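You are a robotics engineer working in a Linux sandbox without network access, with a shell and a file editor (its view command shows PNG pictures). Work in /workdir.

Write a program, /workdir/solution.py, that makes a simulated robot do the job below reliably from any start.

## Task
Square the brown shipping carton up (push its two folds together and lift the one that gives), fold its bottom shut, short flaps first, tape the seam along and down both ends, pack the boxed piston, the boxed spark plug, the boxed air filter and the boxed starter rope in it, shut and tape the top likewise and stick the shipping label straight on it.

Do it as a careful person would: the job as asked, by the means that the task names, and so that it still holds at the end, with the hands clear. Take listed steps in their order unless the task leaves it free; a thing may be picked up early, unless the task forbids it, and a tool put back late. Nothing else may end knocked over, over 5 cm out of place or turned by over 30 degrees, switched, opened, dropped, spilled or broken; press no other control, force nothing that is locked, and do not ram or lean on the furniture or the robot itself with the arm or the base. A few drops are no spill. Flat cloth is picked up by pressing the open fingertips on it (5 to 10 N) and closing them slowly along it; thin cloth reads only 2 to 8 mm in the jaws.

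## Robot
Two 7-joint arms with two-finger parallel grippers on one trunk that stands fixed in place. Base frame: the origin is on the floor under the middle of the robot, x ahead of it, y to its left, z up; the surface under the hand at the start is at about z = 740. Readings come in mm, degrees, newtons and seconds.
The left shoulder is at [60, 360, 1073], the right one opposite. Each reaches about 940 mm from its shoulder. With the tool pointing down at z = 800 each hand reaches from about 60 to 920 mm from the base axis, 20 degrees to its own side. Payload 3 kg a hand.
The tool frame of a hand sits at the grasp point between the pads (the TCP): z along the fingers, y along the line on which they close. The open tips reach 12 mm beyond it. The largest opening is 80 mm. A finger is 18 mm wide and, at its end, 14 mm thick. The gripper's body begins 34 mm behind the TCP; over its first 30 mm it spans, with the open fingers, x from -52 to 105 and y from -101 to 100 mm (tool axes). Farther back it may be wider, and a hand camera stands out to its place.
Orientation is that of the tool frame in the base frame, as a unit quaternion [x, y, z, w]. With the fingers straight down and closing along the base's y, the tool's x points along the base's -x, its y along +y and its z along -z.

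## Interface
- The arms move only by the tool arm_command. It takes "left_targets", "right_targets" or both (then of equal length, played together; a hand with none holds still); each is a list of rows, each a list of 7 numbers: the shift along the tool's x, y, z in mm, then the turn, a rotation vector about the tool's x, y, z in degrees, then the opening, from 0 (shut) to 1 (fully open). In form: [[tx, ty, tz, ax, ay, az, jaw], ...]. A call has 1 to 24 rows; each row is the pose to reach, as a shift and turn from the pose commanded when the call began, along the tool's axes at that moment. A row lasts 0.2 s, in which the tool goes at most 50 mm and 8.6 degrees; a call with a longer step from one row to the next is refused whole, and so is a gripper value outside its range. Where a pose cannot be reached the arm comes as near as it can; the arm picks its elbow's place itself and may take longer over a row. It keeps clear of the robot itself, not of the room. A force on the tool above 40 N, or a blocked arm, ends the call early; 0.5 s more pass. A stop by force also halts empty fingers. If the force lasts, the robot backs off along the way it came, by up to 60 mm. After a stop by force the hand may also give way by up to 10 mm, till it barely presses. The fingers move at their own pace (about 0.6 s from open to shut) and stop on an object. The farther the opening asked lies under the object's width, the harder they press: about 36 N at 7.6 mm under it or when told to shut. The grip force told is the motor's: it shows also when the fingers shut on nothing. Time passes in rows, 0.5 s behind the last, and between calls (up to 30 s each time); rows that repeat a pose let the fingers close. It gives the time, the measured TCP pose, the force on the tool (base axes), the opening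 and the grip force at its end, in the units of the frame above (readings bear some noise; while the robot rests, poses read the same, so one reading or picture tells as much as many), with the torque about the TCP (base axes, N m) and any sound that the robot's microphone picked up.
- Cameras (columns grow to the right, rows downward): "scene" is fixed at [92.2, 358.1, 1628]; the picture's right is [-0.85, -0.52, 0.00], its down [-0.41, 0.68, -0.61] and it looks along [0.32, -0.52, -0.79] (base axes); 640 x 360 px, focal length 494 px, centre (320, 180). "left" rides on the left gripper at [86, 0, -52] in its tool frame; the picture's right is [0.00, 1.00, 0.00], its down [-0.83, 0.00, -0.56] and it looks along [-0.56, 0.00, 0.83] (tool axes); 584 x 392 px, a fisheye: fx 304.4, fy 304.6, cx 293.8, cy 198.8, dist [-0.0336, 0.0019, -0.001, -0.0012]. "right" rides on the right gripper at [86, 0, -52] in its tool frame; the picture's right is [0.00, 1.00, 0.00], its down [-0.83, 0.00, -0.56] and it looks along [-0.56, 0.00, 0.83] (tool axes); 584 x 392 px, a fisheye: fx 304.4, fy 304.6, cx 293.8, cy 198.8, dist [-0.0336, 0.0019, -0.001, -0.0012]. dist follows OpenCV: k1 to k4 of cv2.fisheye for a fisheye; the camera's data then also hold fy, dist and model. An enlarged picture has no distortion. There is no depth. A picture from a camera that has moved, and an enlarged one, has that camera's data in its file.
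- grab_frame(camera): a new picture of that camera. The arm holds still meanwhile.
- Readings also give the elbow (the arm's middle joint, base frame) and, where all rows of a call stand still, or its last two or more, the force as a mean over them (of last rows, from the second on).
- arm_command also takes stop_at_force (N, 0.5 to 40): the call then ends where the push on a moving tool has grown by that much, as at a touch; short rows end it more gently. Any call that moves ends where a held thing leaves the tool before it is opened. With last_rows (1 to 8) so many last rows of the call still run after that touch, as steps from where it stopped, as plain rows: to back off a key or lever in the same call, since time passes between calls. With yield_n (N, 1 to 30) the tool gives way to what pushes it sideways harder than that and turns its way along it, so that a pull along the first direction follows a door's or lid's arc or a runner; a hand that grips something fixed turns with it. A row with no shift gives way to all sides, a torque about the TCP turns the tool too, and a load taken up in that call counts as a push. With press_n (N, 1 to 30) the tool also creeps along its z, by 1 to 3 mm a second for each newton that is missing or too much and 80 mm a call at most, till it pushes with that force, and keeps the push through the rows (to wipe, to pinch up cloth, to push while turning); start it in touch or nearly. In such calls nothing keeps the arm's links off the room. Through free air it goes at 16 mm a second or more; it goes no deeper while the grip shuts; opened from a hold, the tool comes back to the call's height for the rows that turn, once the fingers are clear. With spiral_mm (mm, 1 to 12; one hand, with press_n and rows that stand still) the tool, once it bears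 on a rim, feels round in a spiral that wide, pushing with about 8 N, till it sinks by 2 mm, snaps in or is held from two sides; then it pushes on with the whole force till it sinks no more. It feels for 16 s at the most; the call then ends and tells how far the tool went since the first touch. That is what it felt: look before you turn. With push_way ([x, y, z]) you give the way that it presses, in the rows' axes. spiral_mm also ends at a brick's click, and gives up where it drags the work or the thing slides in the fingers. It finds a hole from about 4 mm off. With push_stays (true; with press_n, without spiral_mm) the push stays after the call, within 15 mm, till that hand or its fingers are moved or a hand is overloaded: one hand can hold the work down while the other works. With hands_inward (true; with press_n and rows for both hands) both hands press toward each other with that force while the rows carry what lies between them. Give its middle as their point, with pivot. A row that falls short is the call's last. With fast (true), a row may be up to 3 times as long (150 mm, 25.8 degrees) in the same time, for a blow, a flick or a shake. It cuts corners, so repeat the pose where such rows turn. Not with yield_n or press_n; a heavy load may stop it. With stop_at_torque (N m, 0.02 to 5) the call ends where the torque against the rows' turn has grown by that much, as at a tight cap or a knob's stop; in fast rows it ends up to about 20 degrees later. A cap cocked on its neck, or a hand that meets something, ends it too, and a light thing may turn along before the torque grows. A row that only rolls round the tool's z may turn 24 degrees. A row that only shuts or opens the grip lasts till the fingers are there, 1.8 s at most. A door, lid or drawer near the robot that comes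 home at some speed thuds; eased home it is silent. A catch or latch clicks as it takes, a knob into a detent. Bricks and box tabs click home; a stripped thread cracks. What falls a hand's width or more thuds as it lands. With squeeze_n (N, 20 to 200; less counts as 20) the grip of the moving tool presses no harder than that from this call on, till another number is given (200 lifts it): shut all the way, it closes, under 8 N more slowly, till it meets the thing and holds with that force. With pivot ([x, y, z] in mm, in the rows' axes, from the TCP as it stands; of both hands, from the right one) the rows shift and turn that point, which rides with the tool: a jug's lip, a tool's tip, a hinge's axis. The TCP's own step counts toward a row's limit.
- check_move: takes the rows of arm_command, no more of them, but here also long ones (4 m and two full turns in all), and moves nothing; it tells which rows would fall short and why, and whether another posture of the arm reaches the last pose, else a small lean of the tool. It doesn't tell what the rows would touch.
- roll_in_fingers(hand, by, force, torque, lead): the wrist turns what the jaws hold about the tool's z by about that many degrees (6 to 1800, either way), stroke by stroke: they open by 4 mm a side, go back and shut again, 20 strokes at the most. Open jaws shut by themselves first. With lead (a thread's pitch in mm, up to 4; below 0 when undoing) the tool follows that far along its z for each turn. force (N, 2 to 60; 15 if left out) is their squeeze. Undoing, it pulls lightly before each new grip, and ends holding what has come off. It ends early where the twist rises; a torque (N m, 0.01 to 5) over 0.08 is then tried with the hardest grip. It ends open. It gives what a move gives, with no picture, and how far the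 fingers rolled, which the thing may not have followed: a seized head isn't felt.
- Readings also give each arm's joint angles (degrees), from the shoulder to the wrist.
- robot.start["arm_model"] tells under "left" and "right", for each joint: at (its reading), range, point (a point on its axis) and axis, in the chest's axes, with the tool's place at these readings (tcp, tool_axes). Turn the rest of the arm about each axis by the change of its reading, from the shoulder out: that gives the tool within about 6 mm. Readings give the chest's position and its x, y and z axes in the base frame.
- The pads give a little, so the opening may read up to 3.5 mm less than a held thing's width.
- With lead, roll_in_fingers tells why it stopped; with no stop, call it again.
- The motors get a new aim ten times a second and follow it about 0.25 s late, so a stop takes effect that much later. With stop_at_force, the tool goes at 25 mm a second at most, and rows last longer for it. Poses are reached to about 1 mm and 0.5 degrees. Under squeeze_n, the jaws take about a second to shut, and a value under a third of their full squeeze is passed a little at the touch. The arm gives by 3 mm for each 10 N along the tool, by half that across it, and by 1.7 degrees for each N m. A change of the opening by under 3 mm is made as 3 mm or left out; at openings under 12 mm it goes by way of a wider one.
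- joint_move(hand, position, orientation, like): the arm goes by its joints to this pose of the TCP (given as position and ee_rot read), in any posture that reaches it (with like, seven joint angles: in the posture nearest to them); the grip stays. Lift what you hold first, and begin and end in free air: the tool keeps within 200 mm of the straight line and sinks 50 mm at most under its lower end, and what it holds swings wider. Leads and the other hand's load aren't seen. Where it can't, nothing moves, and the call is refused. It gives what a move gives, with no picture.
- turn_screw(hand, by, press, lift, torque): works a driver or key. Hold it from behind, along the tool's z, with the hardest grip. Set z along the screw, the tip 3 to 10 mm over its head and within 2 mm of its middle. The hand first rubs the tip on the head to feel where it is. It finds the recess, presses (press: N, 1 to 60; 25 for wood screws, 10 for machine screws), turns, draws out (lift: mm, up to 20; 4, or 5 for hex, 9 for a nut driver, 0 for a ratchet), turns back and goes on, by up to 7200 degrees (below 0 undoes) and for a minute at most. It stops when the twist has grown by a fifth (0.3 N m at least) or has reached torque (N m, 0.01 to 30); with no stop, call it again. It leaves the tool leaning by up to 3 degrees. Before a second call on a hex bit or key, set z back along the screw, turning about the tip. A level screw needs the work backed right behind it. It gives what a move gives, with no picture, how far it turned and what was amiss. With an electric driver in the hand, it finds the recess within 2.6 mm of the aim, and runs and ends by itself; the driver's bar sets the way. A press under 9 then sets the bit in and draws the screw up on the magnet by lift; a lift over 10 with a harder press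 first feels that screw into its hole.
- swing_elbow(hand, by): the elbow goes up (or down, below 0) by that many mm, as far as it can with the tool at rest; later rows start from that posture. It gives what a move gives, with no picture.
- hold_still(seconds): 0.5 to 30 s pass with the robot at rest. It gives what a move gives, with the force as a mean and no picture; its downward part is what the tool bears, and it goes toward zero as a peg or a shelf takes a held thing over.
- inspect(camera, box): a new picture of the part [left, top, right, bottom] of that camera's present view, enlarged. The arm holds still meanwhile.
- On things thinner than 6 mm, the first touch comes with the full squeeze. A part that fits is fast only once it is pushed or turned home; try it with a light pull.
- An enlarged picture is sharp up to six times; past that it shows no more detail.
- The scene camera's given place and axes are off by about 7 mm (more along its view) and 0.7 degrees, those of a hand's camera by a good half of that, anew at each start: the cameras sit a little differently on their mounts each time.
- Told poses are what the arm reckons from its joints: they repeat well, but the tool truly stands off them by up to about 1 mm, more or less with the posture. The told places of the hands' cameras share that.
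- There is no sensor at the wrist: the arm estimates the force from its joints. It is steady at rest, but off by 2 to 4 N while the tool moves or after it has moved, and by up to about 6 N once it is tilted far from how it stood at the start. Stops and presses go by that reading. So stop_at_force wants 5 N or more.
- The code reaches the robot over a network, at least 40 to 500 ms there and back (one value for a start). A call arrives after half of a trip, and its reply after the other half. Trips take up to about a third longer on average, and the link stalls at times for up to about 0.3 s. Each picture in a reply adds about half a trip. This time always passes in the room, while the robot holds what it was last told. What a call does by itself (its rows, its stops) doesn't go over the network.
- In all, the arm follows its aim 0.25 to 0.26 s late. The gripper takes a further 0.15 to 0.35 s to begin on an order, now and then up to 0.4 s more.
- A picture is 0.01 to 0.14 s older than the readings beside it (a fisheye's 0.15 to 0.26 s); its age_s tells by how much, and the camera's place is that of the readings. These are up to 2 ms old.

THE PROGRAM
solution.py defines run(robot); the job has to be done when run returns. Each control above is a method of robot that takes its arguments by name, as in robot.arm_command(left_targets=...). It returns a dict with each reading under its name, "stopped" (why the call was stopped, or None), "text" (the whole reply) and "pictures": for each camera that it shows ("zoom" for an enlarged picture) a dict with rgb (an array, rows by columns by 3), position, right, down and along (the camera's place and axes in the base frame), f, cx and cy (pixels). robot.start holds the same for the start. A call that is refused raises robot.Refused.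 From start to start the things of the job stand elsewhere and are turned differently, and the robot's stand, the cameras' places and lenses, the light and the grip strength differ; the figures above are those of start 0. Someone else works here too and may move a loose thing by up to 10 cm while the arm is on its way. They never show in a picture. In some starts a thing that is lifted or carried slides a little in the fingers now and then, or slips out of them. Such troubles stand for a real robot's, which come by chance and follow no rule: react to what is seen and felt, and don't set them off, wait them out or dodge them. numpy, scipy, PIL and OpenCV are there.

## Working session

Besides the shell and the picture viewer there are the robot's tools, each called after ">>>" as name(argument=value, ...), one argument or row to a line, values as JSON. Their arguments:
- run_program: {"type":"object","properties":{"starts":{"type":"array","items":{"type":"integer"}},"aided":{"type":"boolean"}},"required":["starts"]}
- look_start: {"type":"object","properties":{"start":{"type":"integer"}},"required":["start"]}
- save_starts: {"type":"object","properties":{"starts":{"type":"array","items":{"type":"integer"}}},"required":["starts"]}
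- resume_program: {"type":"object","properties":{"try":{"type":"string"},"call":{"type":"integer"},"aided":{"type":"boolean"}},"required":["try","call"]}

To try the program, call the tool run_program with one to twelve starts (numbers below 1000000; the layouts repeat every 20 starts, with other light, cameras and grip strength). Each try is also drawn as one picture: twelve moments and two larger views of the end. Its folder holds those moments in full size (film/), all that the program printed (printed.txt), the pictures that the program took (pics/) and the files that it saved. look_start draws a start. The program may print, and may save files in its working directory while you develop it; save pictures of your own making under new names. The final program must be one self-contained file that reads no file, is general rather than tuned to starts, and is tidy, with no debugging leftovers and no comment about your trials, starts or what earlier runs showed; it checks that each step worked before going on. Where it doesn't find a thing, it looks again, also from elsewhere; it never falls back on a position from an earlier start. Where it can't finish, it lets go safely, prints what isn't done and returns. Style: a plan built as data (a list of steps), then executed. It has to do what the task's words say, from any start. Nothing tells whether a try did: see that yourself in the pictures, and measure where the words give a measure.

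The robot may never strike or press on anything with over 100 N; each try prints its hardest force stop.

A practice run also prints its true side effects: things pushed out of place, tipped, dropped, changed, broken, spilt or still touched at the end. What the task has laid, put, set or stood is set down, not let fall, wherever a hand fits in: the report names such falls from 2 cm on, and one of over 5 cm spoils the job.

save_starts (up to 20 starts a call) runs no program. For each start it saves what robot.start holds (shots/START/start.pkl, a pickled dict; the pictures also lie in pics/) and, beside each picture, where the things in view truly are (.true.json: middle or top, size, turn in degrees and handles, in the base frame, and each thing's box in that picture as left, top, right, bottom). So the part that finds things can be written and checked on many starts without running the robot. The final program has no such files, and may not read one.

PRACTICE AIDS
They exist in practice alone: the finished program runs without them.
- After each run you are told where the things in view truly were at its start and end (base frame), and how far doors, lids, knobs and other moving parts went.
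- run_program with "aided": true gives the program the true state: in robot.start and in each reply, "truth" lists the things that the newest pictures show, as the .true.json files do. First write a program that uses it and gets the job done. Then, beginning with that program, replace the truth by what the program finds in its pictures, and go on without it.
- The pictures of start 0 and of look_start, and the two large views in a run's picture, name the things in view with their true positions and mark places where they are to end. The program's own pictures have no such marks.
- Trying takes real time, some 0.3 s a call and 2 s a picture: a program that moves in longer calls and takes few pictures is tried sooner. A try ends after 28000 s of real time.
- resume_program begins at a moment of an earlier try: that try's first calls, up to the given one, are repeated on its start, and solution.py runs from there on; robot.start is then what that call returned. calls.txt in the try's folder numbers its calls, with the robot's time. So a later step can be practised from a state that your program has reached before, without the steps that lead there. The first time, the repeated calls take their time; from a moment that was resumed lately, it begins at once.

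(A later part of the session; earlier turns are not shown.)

View /workdir/tmp/a.png

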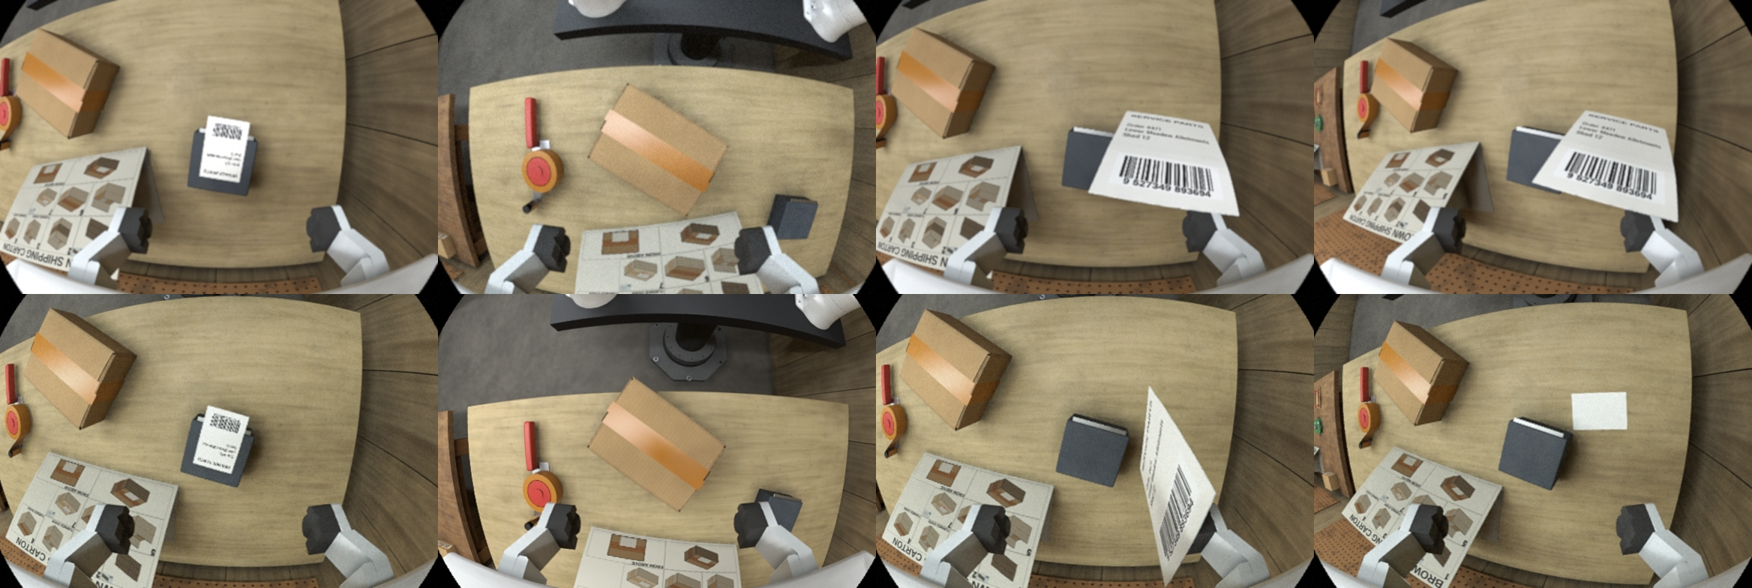

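```bash
cd /workdir; awk '/^== 20/,/^== 22/' runs/093_start703/log.txt | cut -c1-200 | head -48; echo; awk '/^== 20/,/^== 22/' runs/076_start509/log.txt | cut -c1-200 | head -30; cat tmp/x5.py; cat src/mk
```

```text
== 20 lay the label on [1149s] #505 real 1295
  . #506 ready+22 | ql [-12,-34,18,141,10,72,0]
  . #507 ready+22 | qr [1,1,16,94,8,112,18]
   v52 shut_carton .21,.89 [ 494.1 -192.6] 239.5  skew 1 [103. 107.  46.  44.] | bt=90 ft=90 lt=90 lw=89 rt=90 rw=89 0s
  . #510 ready+22 | qr [-13,-28,-9,138,-4,70,-20]
  . #511 ready+22 | ql [-8,25,24,75,-2,108,16]
   v53 label .67,.87 [631.1 239.4] 272.6 err [-1.9  1.4] -0.4 0s
   jm left [  34.  -10.  -12.  145.  -93.   40. -161.]
  . #515 ready+22 | l z1034 d[-0.2  0.1  0.2] F[ 1.7  0.5 -1.1] w56.0 | ql [34,-10,-12,145,-93,40,-161]
  . #516 lay_label+9 | l z874 d[ 0.2 -0.4  0.1] F[1.4 0.1 0. ] w56.0 | ql [33,14,-10,141,-112,42,-130]
  . #517 lay_label+11 | l z834 d[-0.4  0.9 -0.1] F[-1.3 -1.  -1.4] w56.0 | ql [34,23,-13,135,-116,40,-125]
  . #518 lay_label+12 | l z836 d[1.  0.4 1.6] F[0.6 0.7 2.3] w0.3 g25 T[-27. -59. -24.] | ql [34,23,-13,135,-116,41,-125]
  . #519 lay_label+13 | l z885 d[-0.5  0.2  0.4] F[ 0.9  0.  -3.1] w0.3 g25 T[  0. -34.   1.] | ql [35,12,-13,142,-111,41,-132]
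  . #522 lay_label+14 | l z1010 d[ 0.4  0.5 -0.9] F[ 3.6  0.8 -0.2] w0.3 g25 T[-13.  18. -19.] | ql [45,14,1,119,87,41,-44]
  . #523 lay_label+15 | l z932 d[-0.2  0.4  0.3] F[ 1.8 -0.2 -1. ] w0.3 g25 T[-18.  -7.  -2.] | ql [44,22,2,118,95,41,-55]
  . #524 lay_label+17 | l z877 d[ 0.2  0.1 -0.3] F[ 3.4  0.2 -0.9] w0.3 g25 T[-10.  30.   9.] | ql [54,27,-3,117,79,22,-46]
  . #525 lay_label+18 | l z877 d[ 0.   0.2 -0.7] F[ 3.3  0.1 -1.3] w16.4 | ql [54,27,-3,117,79,22,-46]
  . #526 lay_label+19 | l z902 d[-0.1 -0.2 -0.5] F[ 3.8  0.1 -3.2] w16.4 | ql [53,23,-4,119,75,24,-42]
  . #527 lay_label+20 | l z1020 d[-0.5 -0.2  0. ] F[ 3.3 -0.1 -2. ] w16.4 | ql [56,10,-8,121,55,29,-21]
  . #528 withdraw+1 | ql [56,2,-10,108,0,71,21]
   jm left [  2. -33.   6. 142.   4.  71.   6.]
  . #530 ready+22 | ql [2,-33,6,142,4,71,6]
  . #531 ready+22 | qr [2,2,15,94,8,112,18]
   MOVED shipping label [633. 238. 815.] [455.0, -169.0, 845.0] 149.0 0
   v54 shut_carton .24,.77 [ 494.2 -191.6] 239.4 err [-0.8  0.9] 0.4 skew 1 [103. 107.  46.  44.] |  -121 90 bt=90 ft=90 lt=90 lw=89 rt=90 rw=89 0s
   v54 label .70,.34 NONE  0s
   @ ['label_on_carton', 'require']
PRINT Trying to lay the label on: the label is not on the carton.
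  . #534 ready+22 | qr [-14,-28,-8,138,-4,70,-20]
  . #535 ready+22 | qr [1,2,16,93,8,112,18]
   v55 shut_carton .24,.79 [ 494.4 -191.6] 239.2 err [-0.6  0.9] 0.2 skew 1 [103. 107.  46.  44.] |  -121 90 bt=90 ft=90 lt=90 lw=89 rt=90 rw=89 0s
  . #538 ready+22 | qr [-14,-28,-8,138,-4,70,-20]
  . #539 ready+22 | ql [3,23,9,75,2,108,12]
   v56 label .48,.00 NONE  0s
   v56 label .52,.00 NONE  0s
   jm left [ 52.  28. -71.  88.  35. 110. -24.]
   v57 label .49,.00 NONE  0s
   v57 label .55,.00 NONE  0s
  . #545 ready+22 | ql [73,42,-73,75,24,113,5]
   v58 label .47,.00 NONE  0s
   v58 label .49,.00 NONE  0s
   @ ['lay_label', 'see', 'find']
PRINT Trying to lay the label on: the label is not to be seen.
   jm left [ -1. -34.   8. 142.   5.  71.   5.]
  . #549 ready+22 | qr [2,2,16,93,8,112,19]
   v59 shut_carton .25,.79 [ 494.2 -191.2] 238.9 err [-0.8  1.3] -0.1 skew 1 [103. 107.  46.  44.] |  -121 90 bt=90 ft=90 lt=90 lw=89 rt=90 rw=89 0s
   v59 label .70,.62 [ 454.7 -168.2] 330.1 err [-0.3  0.8] 1.1 0s
== 21 press the label down [1255s] #551 real 3068

== 20 lay the label on [1185s] #505 real 1338
  . #506 ready+27 | ql [-12,-35,17,142,11,72,0]
  . #507 ready+27 | qr [8,7,10,87,8,114,20]
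   v49 shut_carton .19,.99 [ 518.5 -180.9] 236.1  skew -0 [ 99. 105.  39.  41.] | bt=90 ft=90 lt=90 lw=89 rt=90 rw=89 0s
  . #510 ready+27 | qr [-8,-28,-13,138,-7,70,-18]
  . #511 ready+27 | ql [-7,9,26,95,9,76,17]
   v50 label .72,.91 [795.1  68.5] 307.7 err [-0.9 -0.5] -0.3 0s
   jm left [  41.   50.    1.   58.  -56.   91. -171.]
  . #515 ready+27 | l z1034 d[ 0.   0.2 -0. ] F[ 1.6 -1.7  1.1] w55.7 | ql [41,50,1,58,-56,91,-171]
  . #516 lay_label+8 | l z840 d[3.7 0.6 5.6] F[ 3.   2.3 13.4] w55.7 | ql [39,65,2,56,-56,81,-160]
  . #517 lay_label+10 | l z829 d[-4.2 -0.5 -5.4] F[ 0.7 -1.8  0.8] w55.7 | ql [37,71,-1,50,-57,80,-164]
  . #518 lay_label+11 | l z834 d[-2.3  0.8  0.1] F[-0.2  2.4 10.8] w0.3 g31 T[ -6. -32. -26.] | ql [37,70,-1,50,-57,80,-163]
  . #519 lay_label+12 | l z864 d[-3.5 -0.3 -5.7] F[ 0.5 -1.3  0.8] w0.3 g30 T[-6. 13.  0.] | ql [38,65,0,55,-57,82,-163]
  . #520 lay_label+13 | l z1028 d[-3.8 -1.  -6. ] F[ 0.7 -1.8  1.7] w0.3 g30 T[-7. 15. -3.] | ql [40,51,0,58,-56,90,-172]
   REFUSED joint_move it found no way there; nothing moved
   REFUSED joint_move it found no way there; nothing moved
   REFUSED joint_move it found no way there; nothing moved
   @ ['lay_label', 'ready', 'require']
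PRINT Trying to lay the label on: the left arm finds no way there.
  . #524 back_off+4 | l z1038 d[-3.6 -0.9 -5.8] F[ 0.2 -1.9  0.9] w20.3 | ql [38,50,0,58,-56,89,-173]
  . #525 back_off+5 | l z1058 d[-3.3 -0.6 -6. ] F[ 1.3 -1.6  0.2] w20.3 | ql [39,49,0,57,-56,90,-175]
  . #526 withdraw+1 | ql [19,1,12,109,0,70,-190]
   jm left [  1. -33.   7. 142.   4.  71.   5.]
  . #528 ready+27 | ql [1,-33,7,142,4,71,5]
  . #529 ready+27 | qr [8,7,10,87,8,113,20]
   MOVED shipping label [796.  69. 815.] [743.0, 18.0, 780.0] -49.0 137
   v51 shut_carton .18,.99 [ 518.3 -181.5] 235.5 err [1.8 2.5] 0.5 skew 0 [ 99. 105.  39.  41.] |  -125 90 bt=90 ft=90 lt=90 lw=89 rt=90 rw=89 0s
   v51 label .18,.00 NONE  0s
   @ ['label_on_carton', 'require']
PRINT Trying to lay the label on: the label is not on the carton.
def A(job, tag):
    r = job.hands.robot; T = truth(r.grab_frame(camera='scene')) | truth(r.grab_frame(camera='right'))
    log('  A', tag, ' '.join(f"{n.split()[3][0]}={t['now']:.1f}" for n, t in T.items() if n.endswith('bottom flap')), job.hands.force('right'))
def piecewise(job, index, angle, final, hold, verbose):
    hands = job.hands; job.sight = (None, None); carton = job.see_carton(find_carton, ON_FLAPS); flap = Flap.of(carton, index); on_edge = flap.on_edge
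    job.carton = carton._replace(flaps=(*carton.flaps[:2], 44, 44))
    hands.ready('right', [on_edge(angle).at(HIGH), on_edge(angle), on_edge(80), on_edge(90), on_edge(90).at(HIGH)])
    hands.go('right', on_edge(angle, 25), speed=35); hands.trim('right'); hands.go('right', on_edge(angle, 5), speed=8)
    if angle < 10:
        hands.go('right', on_edge(angle, -7), touch=5); felt = np.clip(hands.aim['right'].p[2] - on_edge(angle).p[2], -3, 3)
        hands.go('right', *[on_edge(at, felt + lift) for at, lift in ((0, -4), (5, -5), (10, -5), (20, -3.5), (30, -1))], speed=5)
    for at in np.linspace(40, final, 5):
        hands.go('right', on_edge(at), speed=8)
        if verbose or at == final: A(job, f'{index} at {at:.0f}')
        if verbose and at > 70: shot(job, 'right', f'at{at:.0f}')
    if hold: hands.robot.hold_still(seconds=hold); A(job, f'held {hold}')
    for at in (70, 55, 40):
        hands.go('right', on_edge(at, 5), speed=18)
        if verbose: A(job, f'back {at}')
    hands.go('right', on_edge(40, 45), speed=18); job.lift('right'); A(job, f'RESULT {index} final {final} hold {hold}')
def run(robot):
    job = start_job(robot)
    try:
        A(job, 'start'); piecewise(job, 3, 0, 91, 0, True)
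        piecewise(job, 2, 42, 91, 0, False); piecewise(job, 3, 42, 91, 6, False); piecewise(job, 2, 42, 97, 0, False); piecewise(job, 3, 42, 97, 0, False)
        robot.hold_still(seconds=30); A(job, 'after 30 s')
    except Exception: log(traceback.format_exc()[-900:])
#!/usr/bin/env python3
"""src/mk [-f] [try first_step] [-l last_step] [-x extra.py]: builds solution.py (-f: final, without the development part)"""
import sys, os, pickle, base64, glob, py_compile
os.chdir('/workdir'); a = sys.argv[1:]
def opt(flag):
    if flag in a: i = a.index(flag); v = a[i + 1]; del a[i:i + 2]; return v
last, extra = opt('-l'), opt('-x')
s = '\n\n\n'.join(open(f'src/{f}.py').read().strip('\n') for f in ('core', 'view', 'find', 'skills', 'plan')) + '\n'
if '-f' not in a:
    state, first, call = '', 0, 0
    if a:
        d = glob.glob(f'runs/{a[0]}*')[0]; first = int(a[1]); call, st = pickle.load(open(f'{d}/s{first:02d}.pkl', 'rb')); state = base64.b64encode(pickle.dumps(st)).decode()
        print('resume', os.path.basename(d), call)
    s += '\n' + open('dev/model.py').read() + f'\nSTATE, FIRST, LAST, CALL0 = {state!r}, {first}, {int(last) + 1 if last else None}, {call}\n' + open('src/dbg.py').read()
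    if extra: s += '\n' + open(extra).read()
open('solution.py', 'w').write(s); py_compile.compile('solution.py', doraise=True); print('ok', s.count('\n'), 'lines')
```

```bash
cd /workdir; cat src/core.py
```

```text
"""Erects a shipping carton, packs it, tapes it shut and labels it. Lengths in mm, angles in degrees."""
from collections import namedtuple
from copy import copy
from functools import partial
from itertools import combinations, product, zip_longest

import cv2
import numpy as np
from scipy.optimize import differential_evolution, least_squares
from scipy.spatial.distance import cdist
from scipy.spatial.transform import Rotation

# ---------------------------------------------------------------- geometry

X, Y, Z = np.eye(3)
SIDES = ('left', 'right')
TABLE = 740.0
TIP, TIP_X, TIP_Y = 12.4, 8.7, 13.5     # a fingertip's reach past the TCP, half width and thickness


class Trouble(Exception):
    """Something did not go as planned."""


def require(condition, complaint):
    if not condition:
        raise Trouble(complaint)


def vec(*values):
    return np.array(values, float)


def unit(v):
    return v / np.linalg.norm(v)


def sin(angle):
    return np.sin(np.radians(angle))


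def cos(angle):
    return np.cos(np.radians(angle))


def heading(yaw):
    return vec(cos(yaw), sin(yaw), 0)


def yaw_of(v):
    return np.degrees(np.arctan2(v[1], v[0]))


def wrap(angle, period=360):
    return (angle + period / 2) % period - period / 2


def level(p, z):
    return vec(p[0], p[1], z)


def turn(axis, angle):
    return Rotation.from_rotvec(unit(axis) * np.radians(angle)).as_matrix()


def tool_axes(along, camera):
    """Orientation with the fingers along one direction and the camera's side toward another."""
    z = unit(along)
    x = unit(camera - z * (camera @ z))
    return np.column_stack([x, np.cross(z, x), z])


class Pose(namedtuple('Pose', 'p R jaw')):
    """Place, orientation and opening of a hand."""

    def by(self, shift):
        return self._replace(p=self.p + shift)

    def at(self, z):
        return self._replace(p=level(self.p, z))

    def opened(self, jaw):
        return self._replace(jaw=jaw)

    def gap(self, other):
        return np.linalg.norm(other.p - self.p), np.degrees(Rotation.from_matrix(self.R.T @ other.R).magnitude())

    def toward(self, other, steps):
        twist = Rotation.from_matrix(self.R.T @ other.R).as_rotvec()
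        return [Pose(self.p + k * (other.p - self.p), self.R @ Rotation.from_rotvec(k * twist).as_matrix(), other.jaw)
                for k in np.arange(1, steps + 1) / steps]


class Thing(namedtuple('Thing', 'c yaw size lean', defaults=[0])):
    """A box: its middle, the heading of its length, its size, and how far it leans about that length."""

    @property
    def axes(self):
        return turn(Z, self.yaw) @ turn(X, self.lean)

    def part(self, offset, size):
        return Thing(self.c + self.axes @ offset, self.yaw, size)

    def points(self):
        return self.c + grid(*[(-side / 2, side / 2, int(side / 25 + 2)) for side in self.size]) @ self.axes.T

    def distances(self, points):
        """How far the points are from the box, below 0 for those inside."""
        beyond = abs((points - self.c) @ self.axes) - self.size / 2
        return np.linalg.norm(np.maximum(beyond, 0), axis=-1) + np.minimum(beyond.max(-1), 0)


def clearance(things, points):
    return min(thing.distances(points).min() for thing in things)


def grid(*spans):
    return np.stack(np.meshgrid(*[np.linspace(*span) for span in spans]), -1).reshape(-1, len(spans))


def hand_points(pose):
    """Points on the parts of a hand that come near things: fingers, body, the block and the camera."""
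    fingers = [grid((-TIP_X, TIP_X, 3), (k * pose.jaw / 2, k * (pose.jaw / 2 + TIP_Y), 2), (-30, TIP, 4)) for k in (-1, 1)]
    parts = [grid((-20, 20, 3), (-100, 100, 21), (-100, -35, 3)), grid((-52, -28, 2), (-16, 16, 3), (-82, -46, 2)),
             grid((78, 100, 2), (-13, 13, 2), (-48, -48, 1)), grid((115, 115, 1), (-13, 13, 2), (-90, -64, 2))]
    return pose.p + np.vstack(fingers + parts) @ pose.R.T


def steps_between(a, b, mm, degrees):
    length, angle = a.gap(b)
    return int(np.ceil(max(1, length / mm, angle / degrees)))


def on_wall(point, normal, back, tilt, jaw):
    """Both fingertips set edge-on against a wall, the hand coming from `back` and leaning off the wall by tilt.

    Past 90 degrees the tips rock over onto their other edge.
    """
    R = tool_axes(-back * cos(tilt) - normal * sin(tilt), normal * cos(tilt) - back * sin(tilt))
    rocked = 2 * TIP_X * (tilt > 90)
    return Pose(point - rocked * back - R @ vec(rocked - TIP_X, 0, TIP), R, jaw)


# ---------------------------------------------------------------- the things of the job

LENGTH, WIDTH, WALL, FLAP, BOARD = 240.0, 170.0, 102.0, 85.0, 3.5       # the carton, between its hinges
ON_FLAPS, UPRIGHT = TABLE + FLAP + WALL / 2, TABLE + 1 + WALL / 2       # heights of its walls' middle
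BOXES = {'piston': (vec(52, 52, 56), 353, .08), 'spark plug': (vec(86, 26, 26), 281, .25),      # size, hue, least strength of that hue
         'air filter': (vec(80, 54, 34), 135, .12), 'starter rope': (vec(75, 50, 30), 214, .08)}
LABEL, FEEDER, LEAFLET = vec(76, 114, 0), vec(120, 118, 75), vec(420, 4, 296)
HUB, ROLLER, HANDLE_WIDTH = vec(73, 28.5, 0), vec(177, -32, 0), 21.0      # of the tape gun, from the place where it is gripped


class Carton(namedtuple('Carton', 'c yaw skew flaps', defaults=[0, ()])):
    """The middle of the carton's walls, the heading of its length (toward the right hand), how far it is out of square,
    and the angles of those upper flaps that have been folded: right short, left short, near long, far long."""

    @property
    def along(self):
        return heading(self.yaw)

    @property
    def across(self):
        return heading(self.yaw + 90)

    @property
    def top(self):
        return self.c + (WALL / 2 + BOARD) * Z

    @property
    def box(self):
        """The room that it takes with its flaps standing."""
        return Thing(level(self.c, TABLE + (WALL + FLAP) / 2), self.yaw, vec(LENGTH + 2 * BOARD, WIDTH + 2 * BOARD, WALL + FLAP))

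    def outward(self, point):
        """The way off the end wall for a point beyond it, else nothing."""
        along = (point - self.c) @ self.along
        return self.along * np.sign(along) * (abs(along) > LENGTH / 2)


# ---------------------------------------------------------------- arms

HIGH = 1130.0                           # a hand at this height clears all that is on the table
LEFT_BOUND = 520.0                      # the room's wall may stand this near
SHOULDER = {'left': vec(60, 360, 1073), 'right': vec(60, -360, 1073)}
PARKED = {'left': Pose(vec(430, 300, HIGH), tool_axes(-Z, -X), 80), 'right': Pose(vec(430, -520, HIGH), tool_axes(-Z, -X), 80)}
HAND_RODS = [(vec(0, 0, -245), vec(0, 0, -125), 50, 3), (vec(0, -72, -68), vec(0, 72, -68), 34, 4), (vec(-40, 0, -64), vec(96, 0, -64), 24, 3)]


def at_ease(side, point, z):
    """The nearest point at this height that the arm reaches with ease."""
    reach = level(point - SHOULDER[side], 0)
    return level(SHOULDER[side] + unit(reach) * np.clip(np.linalg.norm(reach), 380, 570 - .6 * max(0, z - 1150)), z)


class Arm:
    """Kinematics of one arm for many postures at once; foretells how it follows a path."""

    def __init__(self, start, side):
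        model, chest = start['arm_model'][side], vec(*start['chest position'])
        self.at = vec(*model['at'])
        self.low, self.high = np.array(model['range'], float).T
        self.points = np.array(model['point']) + chest
        self.axes = np.array([unit(vec(*axis)) for axis in model['axis']])
        self.tcp, self.R = vec(*model['tcp']) + chest, np.array(model['tool_axes']).T
        self.forearm = (self.points[4] - self.points[3]) @ self.axes[4]
        self.load = []                  # rods (from, to, radius, balls) of what the hand carries, in its frame
        self.obstacles = []             # tall things on the table

    def forward(self, Q):
        R, shift, points, axes = np.tile(np.eye(3), (len(Q), 1, 1)), 0, [], []
        for i in range(7):
            points.append(R @ self.points[i] + shift)
            axes.append(R @ self.axes[i])
            R = R @ Rotation.from_rotvec(np.radians(Q[:, i:i + 1] - self.at[i]) * self.axes[i]).as_matrix()
            shift = points[-1] - R @ self.points[i]
        return R @ self.tcp + shift, R @ self.R, np.stack(points, 1), np.stack(axes, 1)

    def pose(self, posture):
        p, R, *_ = self.forward(posture[None])
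        return Pose(p[0], R[0], 0)

    def step(self, Q, pose, damping=1e-5):
        p, R, points, axes = self.forward(Q)
        error = np.c_[(pose.p - p) / 1000, Rotation.from_matrix(pose.R @ R.transpose(0, 2, 1)).as_rotvec()]
        J = np.concatenate([np.cross(axes, p[:, None] - points) / 1000, axes], 2)
        change = np.degrees(J @ np.linalg.solve(J.transpose(0, 2, 1) @ J + damping * np.eye(6), error[..., None]))[..., 0]
        size = abs(change).max(1)
        return Q + change * np.minimum(1, 25 / (size + 1e-9))[:, None], size

    def balls(self, Q):
        """The links and the load as balls: (posture, ball, [x, y, z, radius])."""
        p, R, points, axes = self.forward(Q)
        rods = [(points[:, 1], points[:, 2], 68, 5), (points[:, 3] - 40 * axes[:, 3], points[:, 3] + 40 * axes[:, 3], 60, 2),
                (points[:, 4] - self.forearm * axes[:, 4], points[:, 4], 60, 7),
                (points[:, 4] - 45 * axes[:, 5], points[:, 4] + 45 * axes[:, 5], 55, 2)]
        rods += [(p + R @ a, p + R @ b, radius, n) for a, b, radius, n in HAND_RODS + self.load]
        return np.stack([np.c_[a + k * (b - a), np.full(len(Q), radius)] for a, b, radius, n in rods for k in np.linspace(0, 1, n)], 1)

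    def room(self, balls):
        """Margin to the room's wall and the obstacles."""
        centres, radii = balls[..., :3], balls[..., 3]
        return np.min([LEFT_BOUND - centres[..., 1] - radii] + [thing.distances(centres) - radii + 16 for thing in self.obstacles], (0, 2)) / 2

    def comfort(self, Q, other):
        """Margin to joint ends, a tight elbow, singular postures, table, mast, room and the other arm's balls."""
        balls = self.balls(Q)
        centres, radii = balls[..., :3], balls[0, :, 3]
        elbow, wrist = centres[:, 5:7].mean(1), centres[:, 14:16]
        folded = self.high[3] + 11 * np.minimum(0, sin(Q[:, 4])) * abs(sin(Q[:, 2]))
        margins = [np.minimum(Q - self.low, self.high - Q).min(1), 1.5 * (folded - Q[:, 3]), Q[:, 5] - 3,
                   1 + np.hypot(Q[:, 1], abs(Q[:, 2]) - 90) / 2, (elbow[:, 2] - 1020) / 4, (wrist[..., 2].min(1) - 820) / 2,
                   (np.hypot(centres[..., 0], centres[..., 1]) - radii - 60).min(1) / 3, self.room(balls)]
        if other is not None:
            apart = cdist(centres.reshape(-1, 3), other[:, :3]).reshape(len(Q), len(radii), -1) - radii[:, None] - other[:, 3]
            margins.append(apart.min((1, 2)) / 2)
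        return np.min(margins, 0)

    def follow(self, Q, path, others):
        """Postures at the path's poses, with the least and the mean comfort on the way."""
        trace, margins = [Q], [self.comfort(Q, others[0])]
        for a, b, before, after in zip(path, path[1:], others, others[1:]):
            n = steps_between(a, b, 25, 6)
            for k, pose in enumerate(a.toward(b, n), 1):
                Q, size = self.step(Q, pose)
                Q, rest = self.step(Q, pose)
                other = None if before is None or after is None else before + (after - before) * k / n
                margins.append(np.min([self.comfort(Q, other), 45 - 1.2 * size, 40 - 10 * rest], 0))
            trace.append(Q)
        return np.stack(trace, 1), np.min(margins, 0), np.mean(margins, 0)

    def best_posture(self, path, now, others=None, like=None):
        """The best way to follow the path, as postures at its poses, and the least comfort on it."""
        Q = np.random.default_rng(0).uniform([-70, -20, -70, 70, -130, 10, -190], [70, 50, 70, 160, 130, 150, 100], (120, 7))
        if like is not None:
            Q[::2, :3] += like[:3]
        for i in range(30):
            Q, size = self.step(Q, path[0], 1e-2 if i < 15 else 1e-5)
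            Q = np.clip(Q, self.low, self.high)
        Q = Q[size < .1]
        if not len(Q):
            return None, -99
        traces, least, mean = self.follow(Q, path, others or [None] * len(path))
        least = np.min([least] + [self.room(self.balls(now + k * (Q - now))) for k in (.2, .4, .6, .8)], 0)
        far = abs(Q[:, 2]) + abs(Q - now).max(1) if like is None else 2 * abs(Q - like).sum(1)
        best = np.argmax(np.minimum(least, 22) + .05 * mean - .015 * far)
        return traces[best], least[best]


class Hands:
    """Moves the hands along poses given in the base frame."""

    def __init__(self, robot):
        self.robot, self.reply, self.heard = robot, robot.start, []
        self.arms = {side: Arm(robot.start, side) for side in SIDES}
        self.aim = {side: self.pose(side) for side in SIDES}

    def pose(self, side):
        R = Rotation.from_quat(self.reply[side + '_ee_rot']).as_matrix()
        return Pose(vec(*self.reply[side + '_position']), R, self.reply[side + '_gripper_width'])

    def force(self, side):
        return vec(*self.reply[side + '_wrist_force'])

    def wrench(self, side):
        return np.array([self.reply[side + '_wrist_force'], self.reply[side + '_torque']])

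    def joints(self, side):
        return vec(*self.reply[side + '_joint angles'])

    def hears(self, sound):
        return any(sound in line for line in self.heard)

    def adopt(self, side):
        self.aim[side] = self.pose(side).opened(self.aim[side].jaw)

    def trim(self, *sides):
        """In free air: takes up the small drift between where the hands were sent and where they are."""
        for side in sides:
            self.aim[side] = self.aim[side]._replace(p=self.pose(side).p)

    def move(self, speed=45, spin=8, touch=None, loose=False, **paths):
        """Plays the hands' paths together, at most `speed` mm and `spin` degrees a row.

        With `touch` (N) the move ends at a contact and tells so. With `loose` it goes on where
        something leaves the fingers. Any other stop is Trouble.
        """
        sides = list(paths)
        rows, last = [], [self.aim[side] for side in sides]
        for poses in zip(*paths.values()):
            n = max(steps_between(a, b, speed, spin) for a, b in zip(last, poses))
            rows += zip(*(a.toward(b, n) for a, b in zip(last, poses)))
            last = poses
        while rows:
            starts = [self.aim[side] for side in sides]
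            n = next((i for i, row in enumerate(rows[:24]) if any(a.gap(b)[1] > 150 for a, b in zip(starts, row))), 24)
            call, rows = rows[:n], rows[n:]
            args = {'stop_at_force': touch} if touch else {}
            for side, start, poses in zip(sides, starts, zip(*call)):
                args[side + '_targets'] = [np.r_[start.R.T @ (q.p - start.p), Rotation.from_matrix(start.R.T @ q.R).as_rotvec(degrees=True),
                                                 np.clip(q.jaw / 80, 0, 1)].tolist() for q in poses]
                self.aim[side] = poses[-1]
            self.reply = self.robot.arm_command(**args)
            self.heard += [line for line in self.reply['text'].splitlines() if 'heard' in line]
            why = self.reply['stopped'] or ('out of reach' if 'out of reach' in self.reply['text'] else None)
            if why:
                for side in sides:
                    self.adopt(side)
                if touch and ('as much as was asked' in why or 'passed its limit' in why):
                    return True
                if not (loose and 'left the tool' in why):
                    raise Trouble(why)
                rest = [call[-1]] + rows
                return self.move(speed, spin, touch, loose, **dict(zip(sides, zip(*rest))))
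        return False

    def go(self, side, *path, **options):
        return self.move(**{side: path}, **options)

    def both(self, *pairs, **options):
        return self.move(**dict(zip(SIDES, zip(*pairs))), **options)

    def shift(self, side, by, **options):
        return self.go(side, self.aim[side].by(by), **options)

    def set_jaw(self, side, jaw, rows=4):
        self.go(side, *[self.aim[side].opened(jaw)] * rows, loose=True)

    def wait(self, seconds):
        self.reply = self.robot.hold_still(seconds=seconds)

    def ease(self, side, path):
        """The margin with which the arm can follow the path from its best posture."""
        return self.arms[side].best_posture(path, self.joints(side))[1]

    def swing(self, side, pose, posture):
        """Goes to the pose by the joints; tells whether the arm found a way."""
        try:
            self.reply = self.robot.joint_move(hand=side, position=pose.p.tolist(), like=posture.tolist(),
                                               orientation=Rotation.from_matrix(pose.R).as_quat().tolist())
        except self.robot.Refused:
            return False
        self.aim[side] = pose.opened(self.aim[side].jaw)
        if self.reply['stopped']:
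            self.adopt(side)
            raise Trouble(self.reply['stopped'])
        return True

    def detour(self, side, path, postures, others):
        """Reaches the path where the arm finds no way to the first of the postures by itself:
        along its joints' line, in a posture nearer to the present one, or by way of its parking place."""
        arm, start, now = self.arms[side], self.aim[side], self.joints(side)
        between = now + np.outer((.25, .5, .75), postures[0] - now)
        vias = [via.at(max(via.p[2], min(start.p[2], path[0].p[2]))).opened(start.jaw) for via in map(arm.pose, between)]
        traces, least, _ = arm.follow(now[None], [start, *vias, *path], others[:1] * 3 + others)
        if least[0] > 3:
            self.go(side, *vias, speed=30)
            return traces[0, 4:]
        for _ in range(12):
            between = arm.step(between, path[0])[0]
        for trace, least, _ in zip(*arm.follow(between, path, others[1:])):
            if least > 3 and self.swing(side, path[0], trace[0]):
                return trace
        require(self.swing(side, PARKED[side].at(max(HIGH, path[0].p[2])), arm.at) and self.swing(side, path[0], postures[0]),
                f'the {side} arm finds no way there')
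        return postures

    def ready(self, side, path, partner=None, like=None):
        """Brings a raised hand to the path's first pose, in a posture from which the arm can follow the rest.

        `partner` gives the other arm's postures along the path, if that moves too; `like` is a posture to keep near.
        Returns this arm's postures along the path.
        """
        other = SIDES[side == 'left']
        arm, now = self.arms[side], self.joints(side)
        standing = self.arms[other].balls(self.joints(other)[None])[0]
        others = [standing] * len(path) if partner is None else list(self.arms[other].balls(partner))
        traces, least, _ = arm.follow(now[None], [self.aim[side], *path], [standing, *others])
        trace, direct = traces[0, 1:], least[0]
        if direct < 14 or like is not None:
            better, margin = arm.best_posture(path, now, others, now if arm.load else like)
            if max(direct, margin) < 0:
                raise Trouble(f'the {side} arm has no posture for this')
            if margin > (direct + 3 if like is None else 3):
                if self.swing(side, path[0], better[0]):
                    trace, reached = better, self.joints(side)
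                    if arm.follow(reached[None], path, others)[1][0] < min(margin, 14) - 2:     # the arm ends a little off the posture asked for
                        self.swing(side, path[0], 2 * better[0] - reached)
                elif direct < 3:
                    trace = self.detour(side, path, better, [standing, *others])
        if abs(self.aim[side].jaw - path[0].jaw) > 1 or max(self.aim[side].gap(path[0])) > 2:
            self.go(side, path[0])
        return trace
```

```bash
cd /workdir; sed -n 60,200p src/find.py; grep -n "def white" -A8 src/view.py src/find.py
```

```text
    fits = [(fit(views, partial(gun_shape, gun.lean), [*gun.c[:2], gun.yaw], [20, 20, 8]), gun) for gun in options]
    best, gun = max(fits, key=lambda found: found[0].edges)
    return Thing(vec(*best.values[:2], TABLE + 29), best.values[2], guess.size, gun.lean) if best.edges > .4 else find_standing_gun(views, guess, reach)


def find_box(name, views, guess, reach):
    """One of the boxed parts, lying on any of its faces."""
    size, *colour = BOXES[name]
    if reach < 60:
        options, span = [guess], [reach, reach, 15]
    else:
        middle = densest(views, around(guess, reach), TABLE + 30, (hued(*colour), 14))
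        faces = {round(size[order[2]] / 10): size[order] for order in ([1, 2, 0], [0, 2, 1], [0, 1, 2])}
        options, span = [Thing(level(middle, TABLE + sides[2] / 2), 0, sides) for sides in faces.values()], [size.max() / 2 + 8] * 2 + [95]
    fits = [(fit(views, partial(box_shape, box), [*box.c[:2], box.yaw], span, not_wooden), box) for box in options]
    best, box = max(fits, key=lambda found: found[0].edges + .06 * (found[1].size[2] == size[2]))
    return moved_to(box, best.values) if best.edges > .3 and best.paint > .45 else None


def find_label(views, guess, reach):
    """The label; found afresh, it lies on its feeder, which is toward its own y."""
    span = [reach, reach, 15]
    if reach > 60:
        guess, span = guess._replace(c=densest(views, around(guess, reach), guess.c[2], (white, 25), (dark, 35))), [45, 45, 95]
    best = fit(views, partial(box_shape, guess), [*guess.c[:2], guess.yaw], span, white)
    label = moved_to(guess, best.values)
    if reach > 60:
        rim = grid((-45, 45, 9), (64, 78, 3), (0, 0, 1))
        label = max(label, label._replace(yaw=label.yaw + 180), key=lambda way: showing(views, dark)(way.c + rim @ way.axes.T).mean())
    return label if best.edges > .4 and best.paint > .3 else None


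def find_leaflet(views, guess, reach):
    best = fit(views, partial(box_shape, guess), [*guess.c[:2], guess.yaw], [reach / 2, reach, 25], grey)
    return moved_to(guess, best.values) if best.edges > .3 else None


def taped_share(view, start, run, across):
    """Along how much of a run there is a strip that is glossier than the card on both its sides, or of another tint."""
    stations = start + np.linspace(0, 1, 12)[:, None, None] * run
    strip, *beside = (view.at(view.tone, stations + np.linspace(a, b, 5)[:, None] * across).mean(1) for a, b in ((-12, 12), (-56, -40), (40, 56)))
    contrast = np.linalg.norm(np.maximum(strip - np.array(beside), [0, -np.inf, -np.inf]) * [1, 2, 1], axis=-1).min(0)
    return (contrast > .09).mean()


def gapes(view, carton):
    """Whether the view goes down into the shade of an open carton, rather than onto shut flaps."""
    spots = level(carton.c, TABLE + WALL + FLAP) + grid((-105, 105, 15), (-70, 70, 11), (0, 0, 1)) @ turn(Z, carton.yaw).T
    return showing([view], shaded)(spots).mean() > .5


def shows_inside(view, carton, name):
    """Whether the view shows this box's colour in the open carton."""
    spots = carton.c + grid((-105, 105, 43), (-70, 70, 29), (0, 0, 1)) @ turn(Z, carton.yaw).T
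    return showing([view], hued(*BOXES[name][1:]))(spots).mean() > .008


def find_table_edge(views):
    plan = floor_plan((120, 600), (-700, 400), TABLE, 2)
    wood = showing(views, wooden)(plan).mean(1)
    return plan[np.argmax(np.convolve(wood, [1, 1, 2, 3, 0, -3, -2, -1, -1], 'valid')) + 4, 0, 0]


class Eyes:
    """Takes pictures with the hands' cameras."""

    def __init__(self, robot, hands):
        self.robot, self.hands = robot, hands
        self.mounts = {side: np.zeros(3) for side in SIDES}
        self.views = {}

    def view(self, side):
        """What the camera shows from where the hand is."""
        self.robot.hold_still(seconds=.5)
        picture = self.robot.grab_frame(camera=side)['pictures'][side]
        self.views[side] = View(picture, self.mounts[side], self.hands.pose(side).jaw)
        return self.views[side]

    def look(self, side, eye, target, down=X):
        self.hands.ready(side, [looking(eye, target, down)])
        return self.view(side)

    def scan(self, side):
        """Views of one hand's half of the table; the first two, turned against each other, show how the camera sits."""
        k = 1 if side == 'left' else -1
        middle, wide, outer = vec(500, k * 280, TABLE), vec(560, k * 200, TABLE), vec(660, 170, TABLE) if k > 0 else vec(560, -490, TABLE)
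        views = [self.look(side, level(middle, HIGH), middle, heading(yaw)) for yaw in (70, -70)]
        views += [self.look(side, level(wide - 120 * X, 1260), wide), self.look(side, level(outer - 80 * X, HIGH), outer)]
        self.mounts[side] = calibrate(views)
        self.hands.ready(side, [PARKED[side]])
        return [View(view.picture, self.mounts[side]) for view in views]

    def viewpoints(self, side, target, height):
        """Views of the target, one after the other: from above, then from elsewhere."""
        for offset in (vec(-50, 0, 0), vec(-90, 130, 0), vec(-90, -130, 0)):
            try:
                yield self.look(side, at_ease(side, target + offset, height), target)
            except Trouble as trouble:
                print(f'No view from there: {trouble}.')

    def find(self, name, side, finder, guess, reach=30, height=1220):
        """Looks for a thing where it is expected, then farther afield and from elsewhere."""
        views = []
        for view in self.viewpoints(side, guess.c, height):
            views.append(view)
            thing = finder([view], guess, reach)
            if not thing or abs(thing.c - guess.c)[:2].max() > .9 * reach:
                thing = finder(views[-2:], guess, max(reach, 150)) or thing
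            if thing:
                return thing
        raise Trouble(f'the {name} is not to be seen')


src/view.py:159:def white(view):
src/view.py-160-    return ramp(view.tone[..., 0], .08, .24) * ramp(abs(tint(view)), .16, .1)
src/view.py-161-
src/view.py-162-
src/view.py-163-def shaded(view):
src/view.py-164-    return ramp(view.tone[..., 0], -.28, -.38)
src/view.py-165-
src/view.py-166-
src/view.py-167-def grey(view):
```

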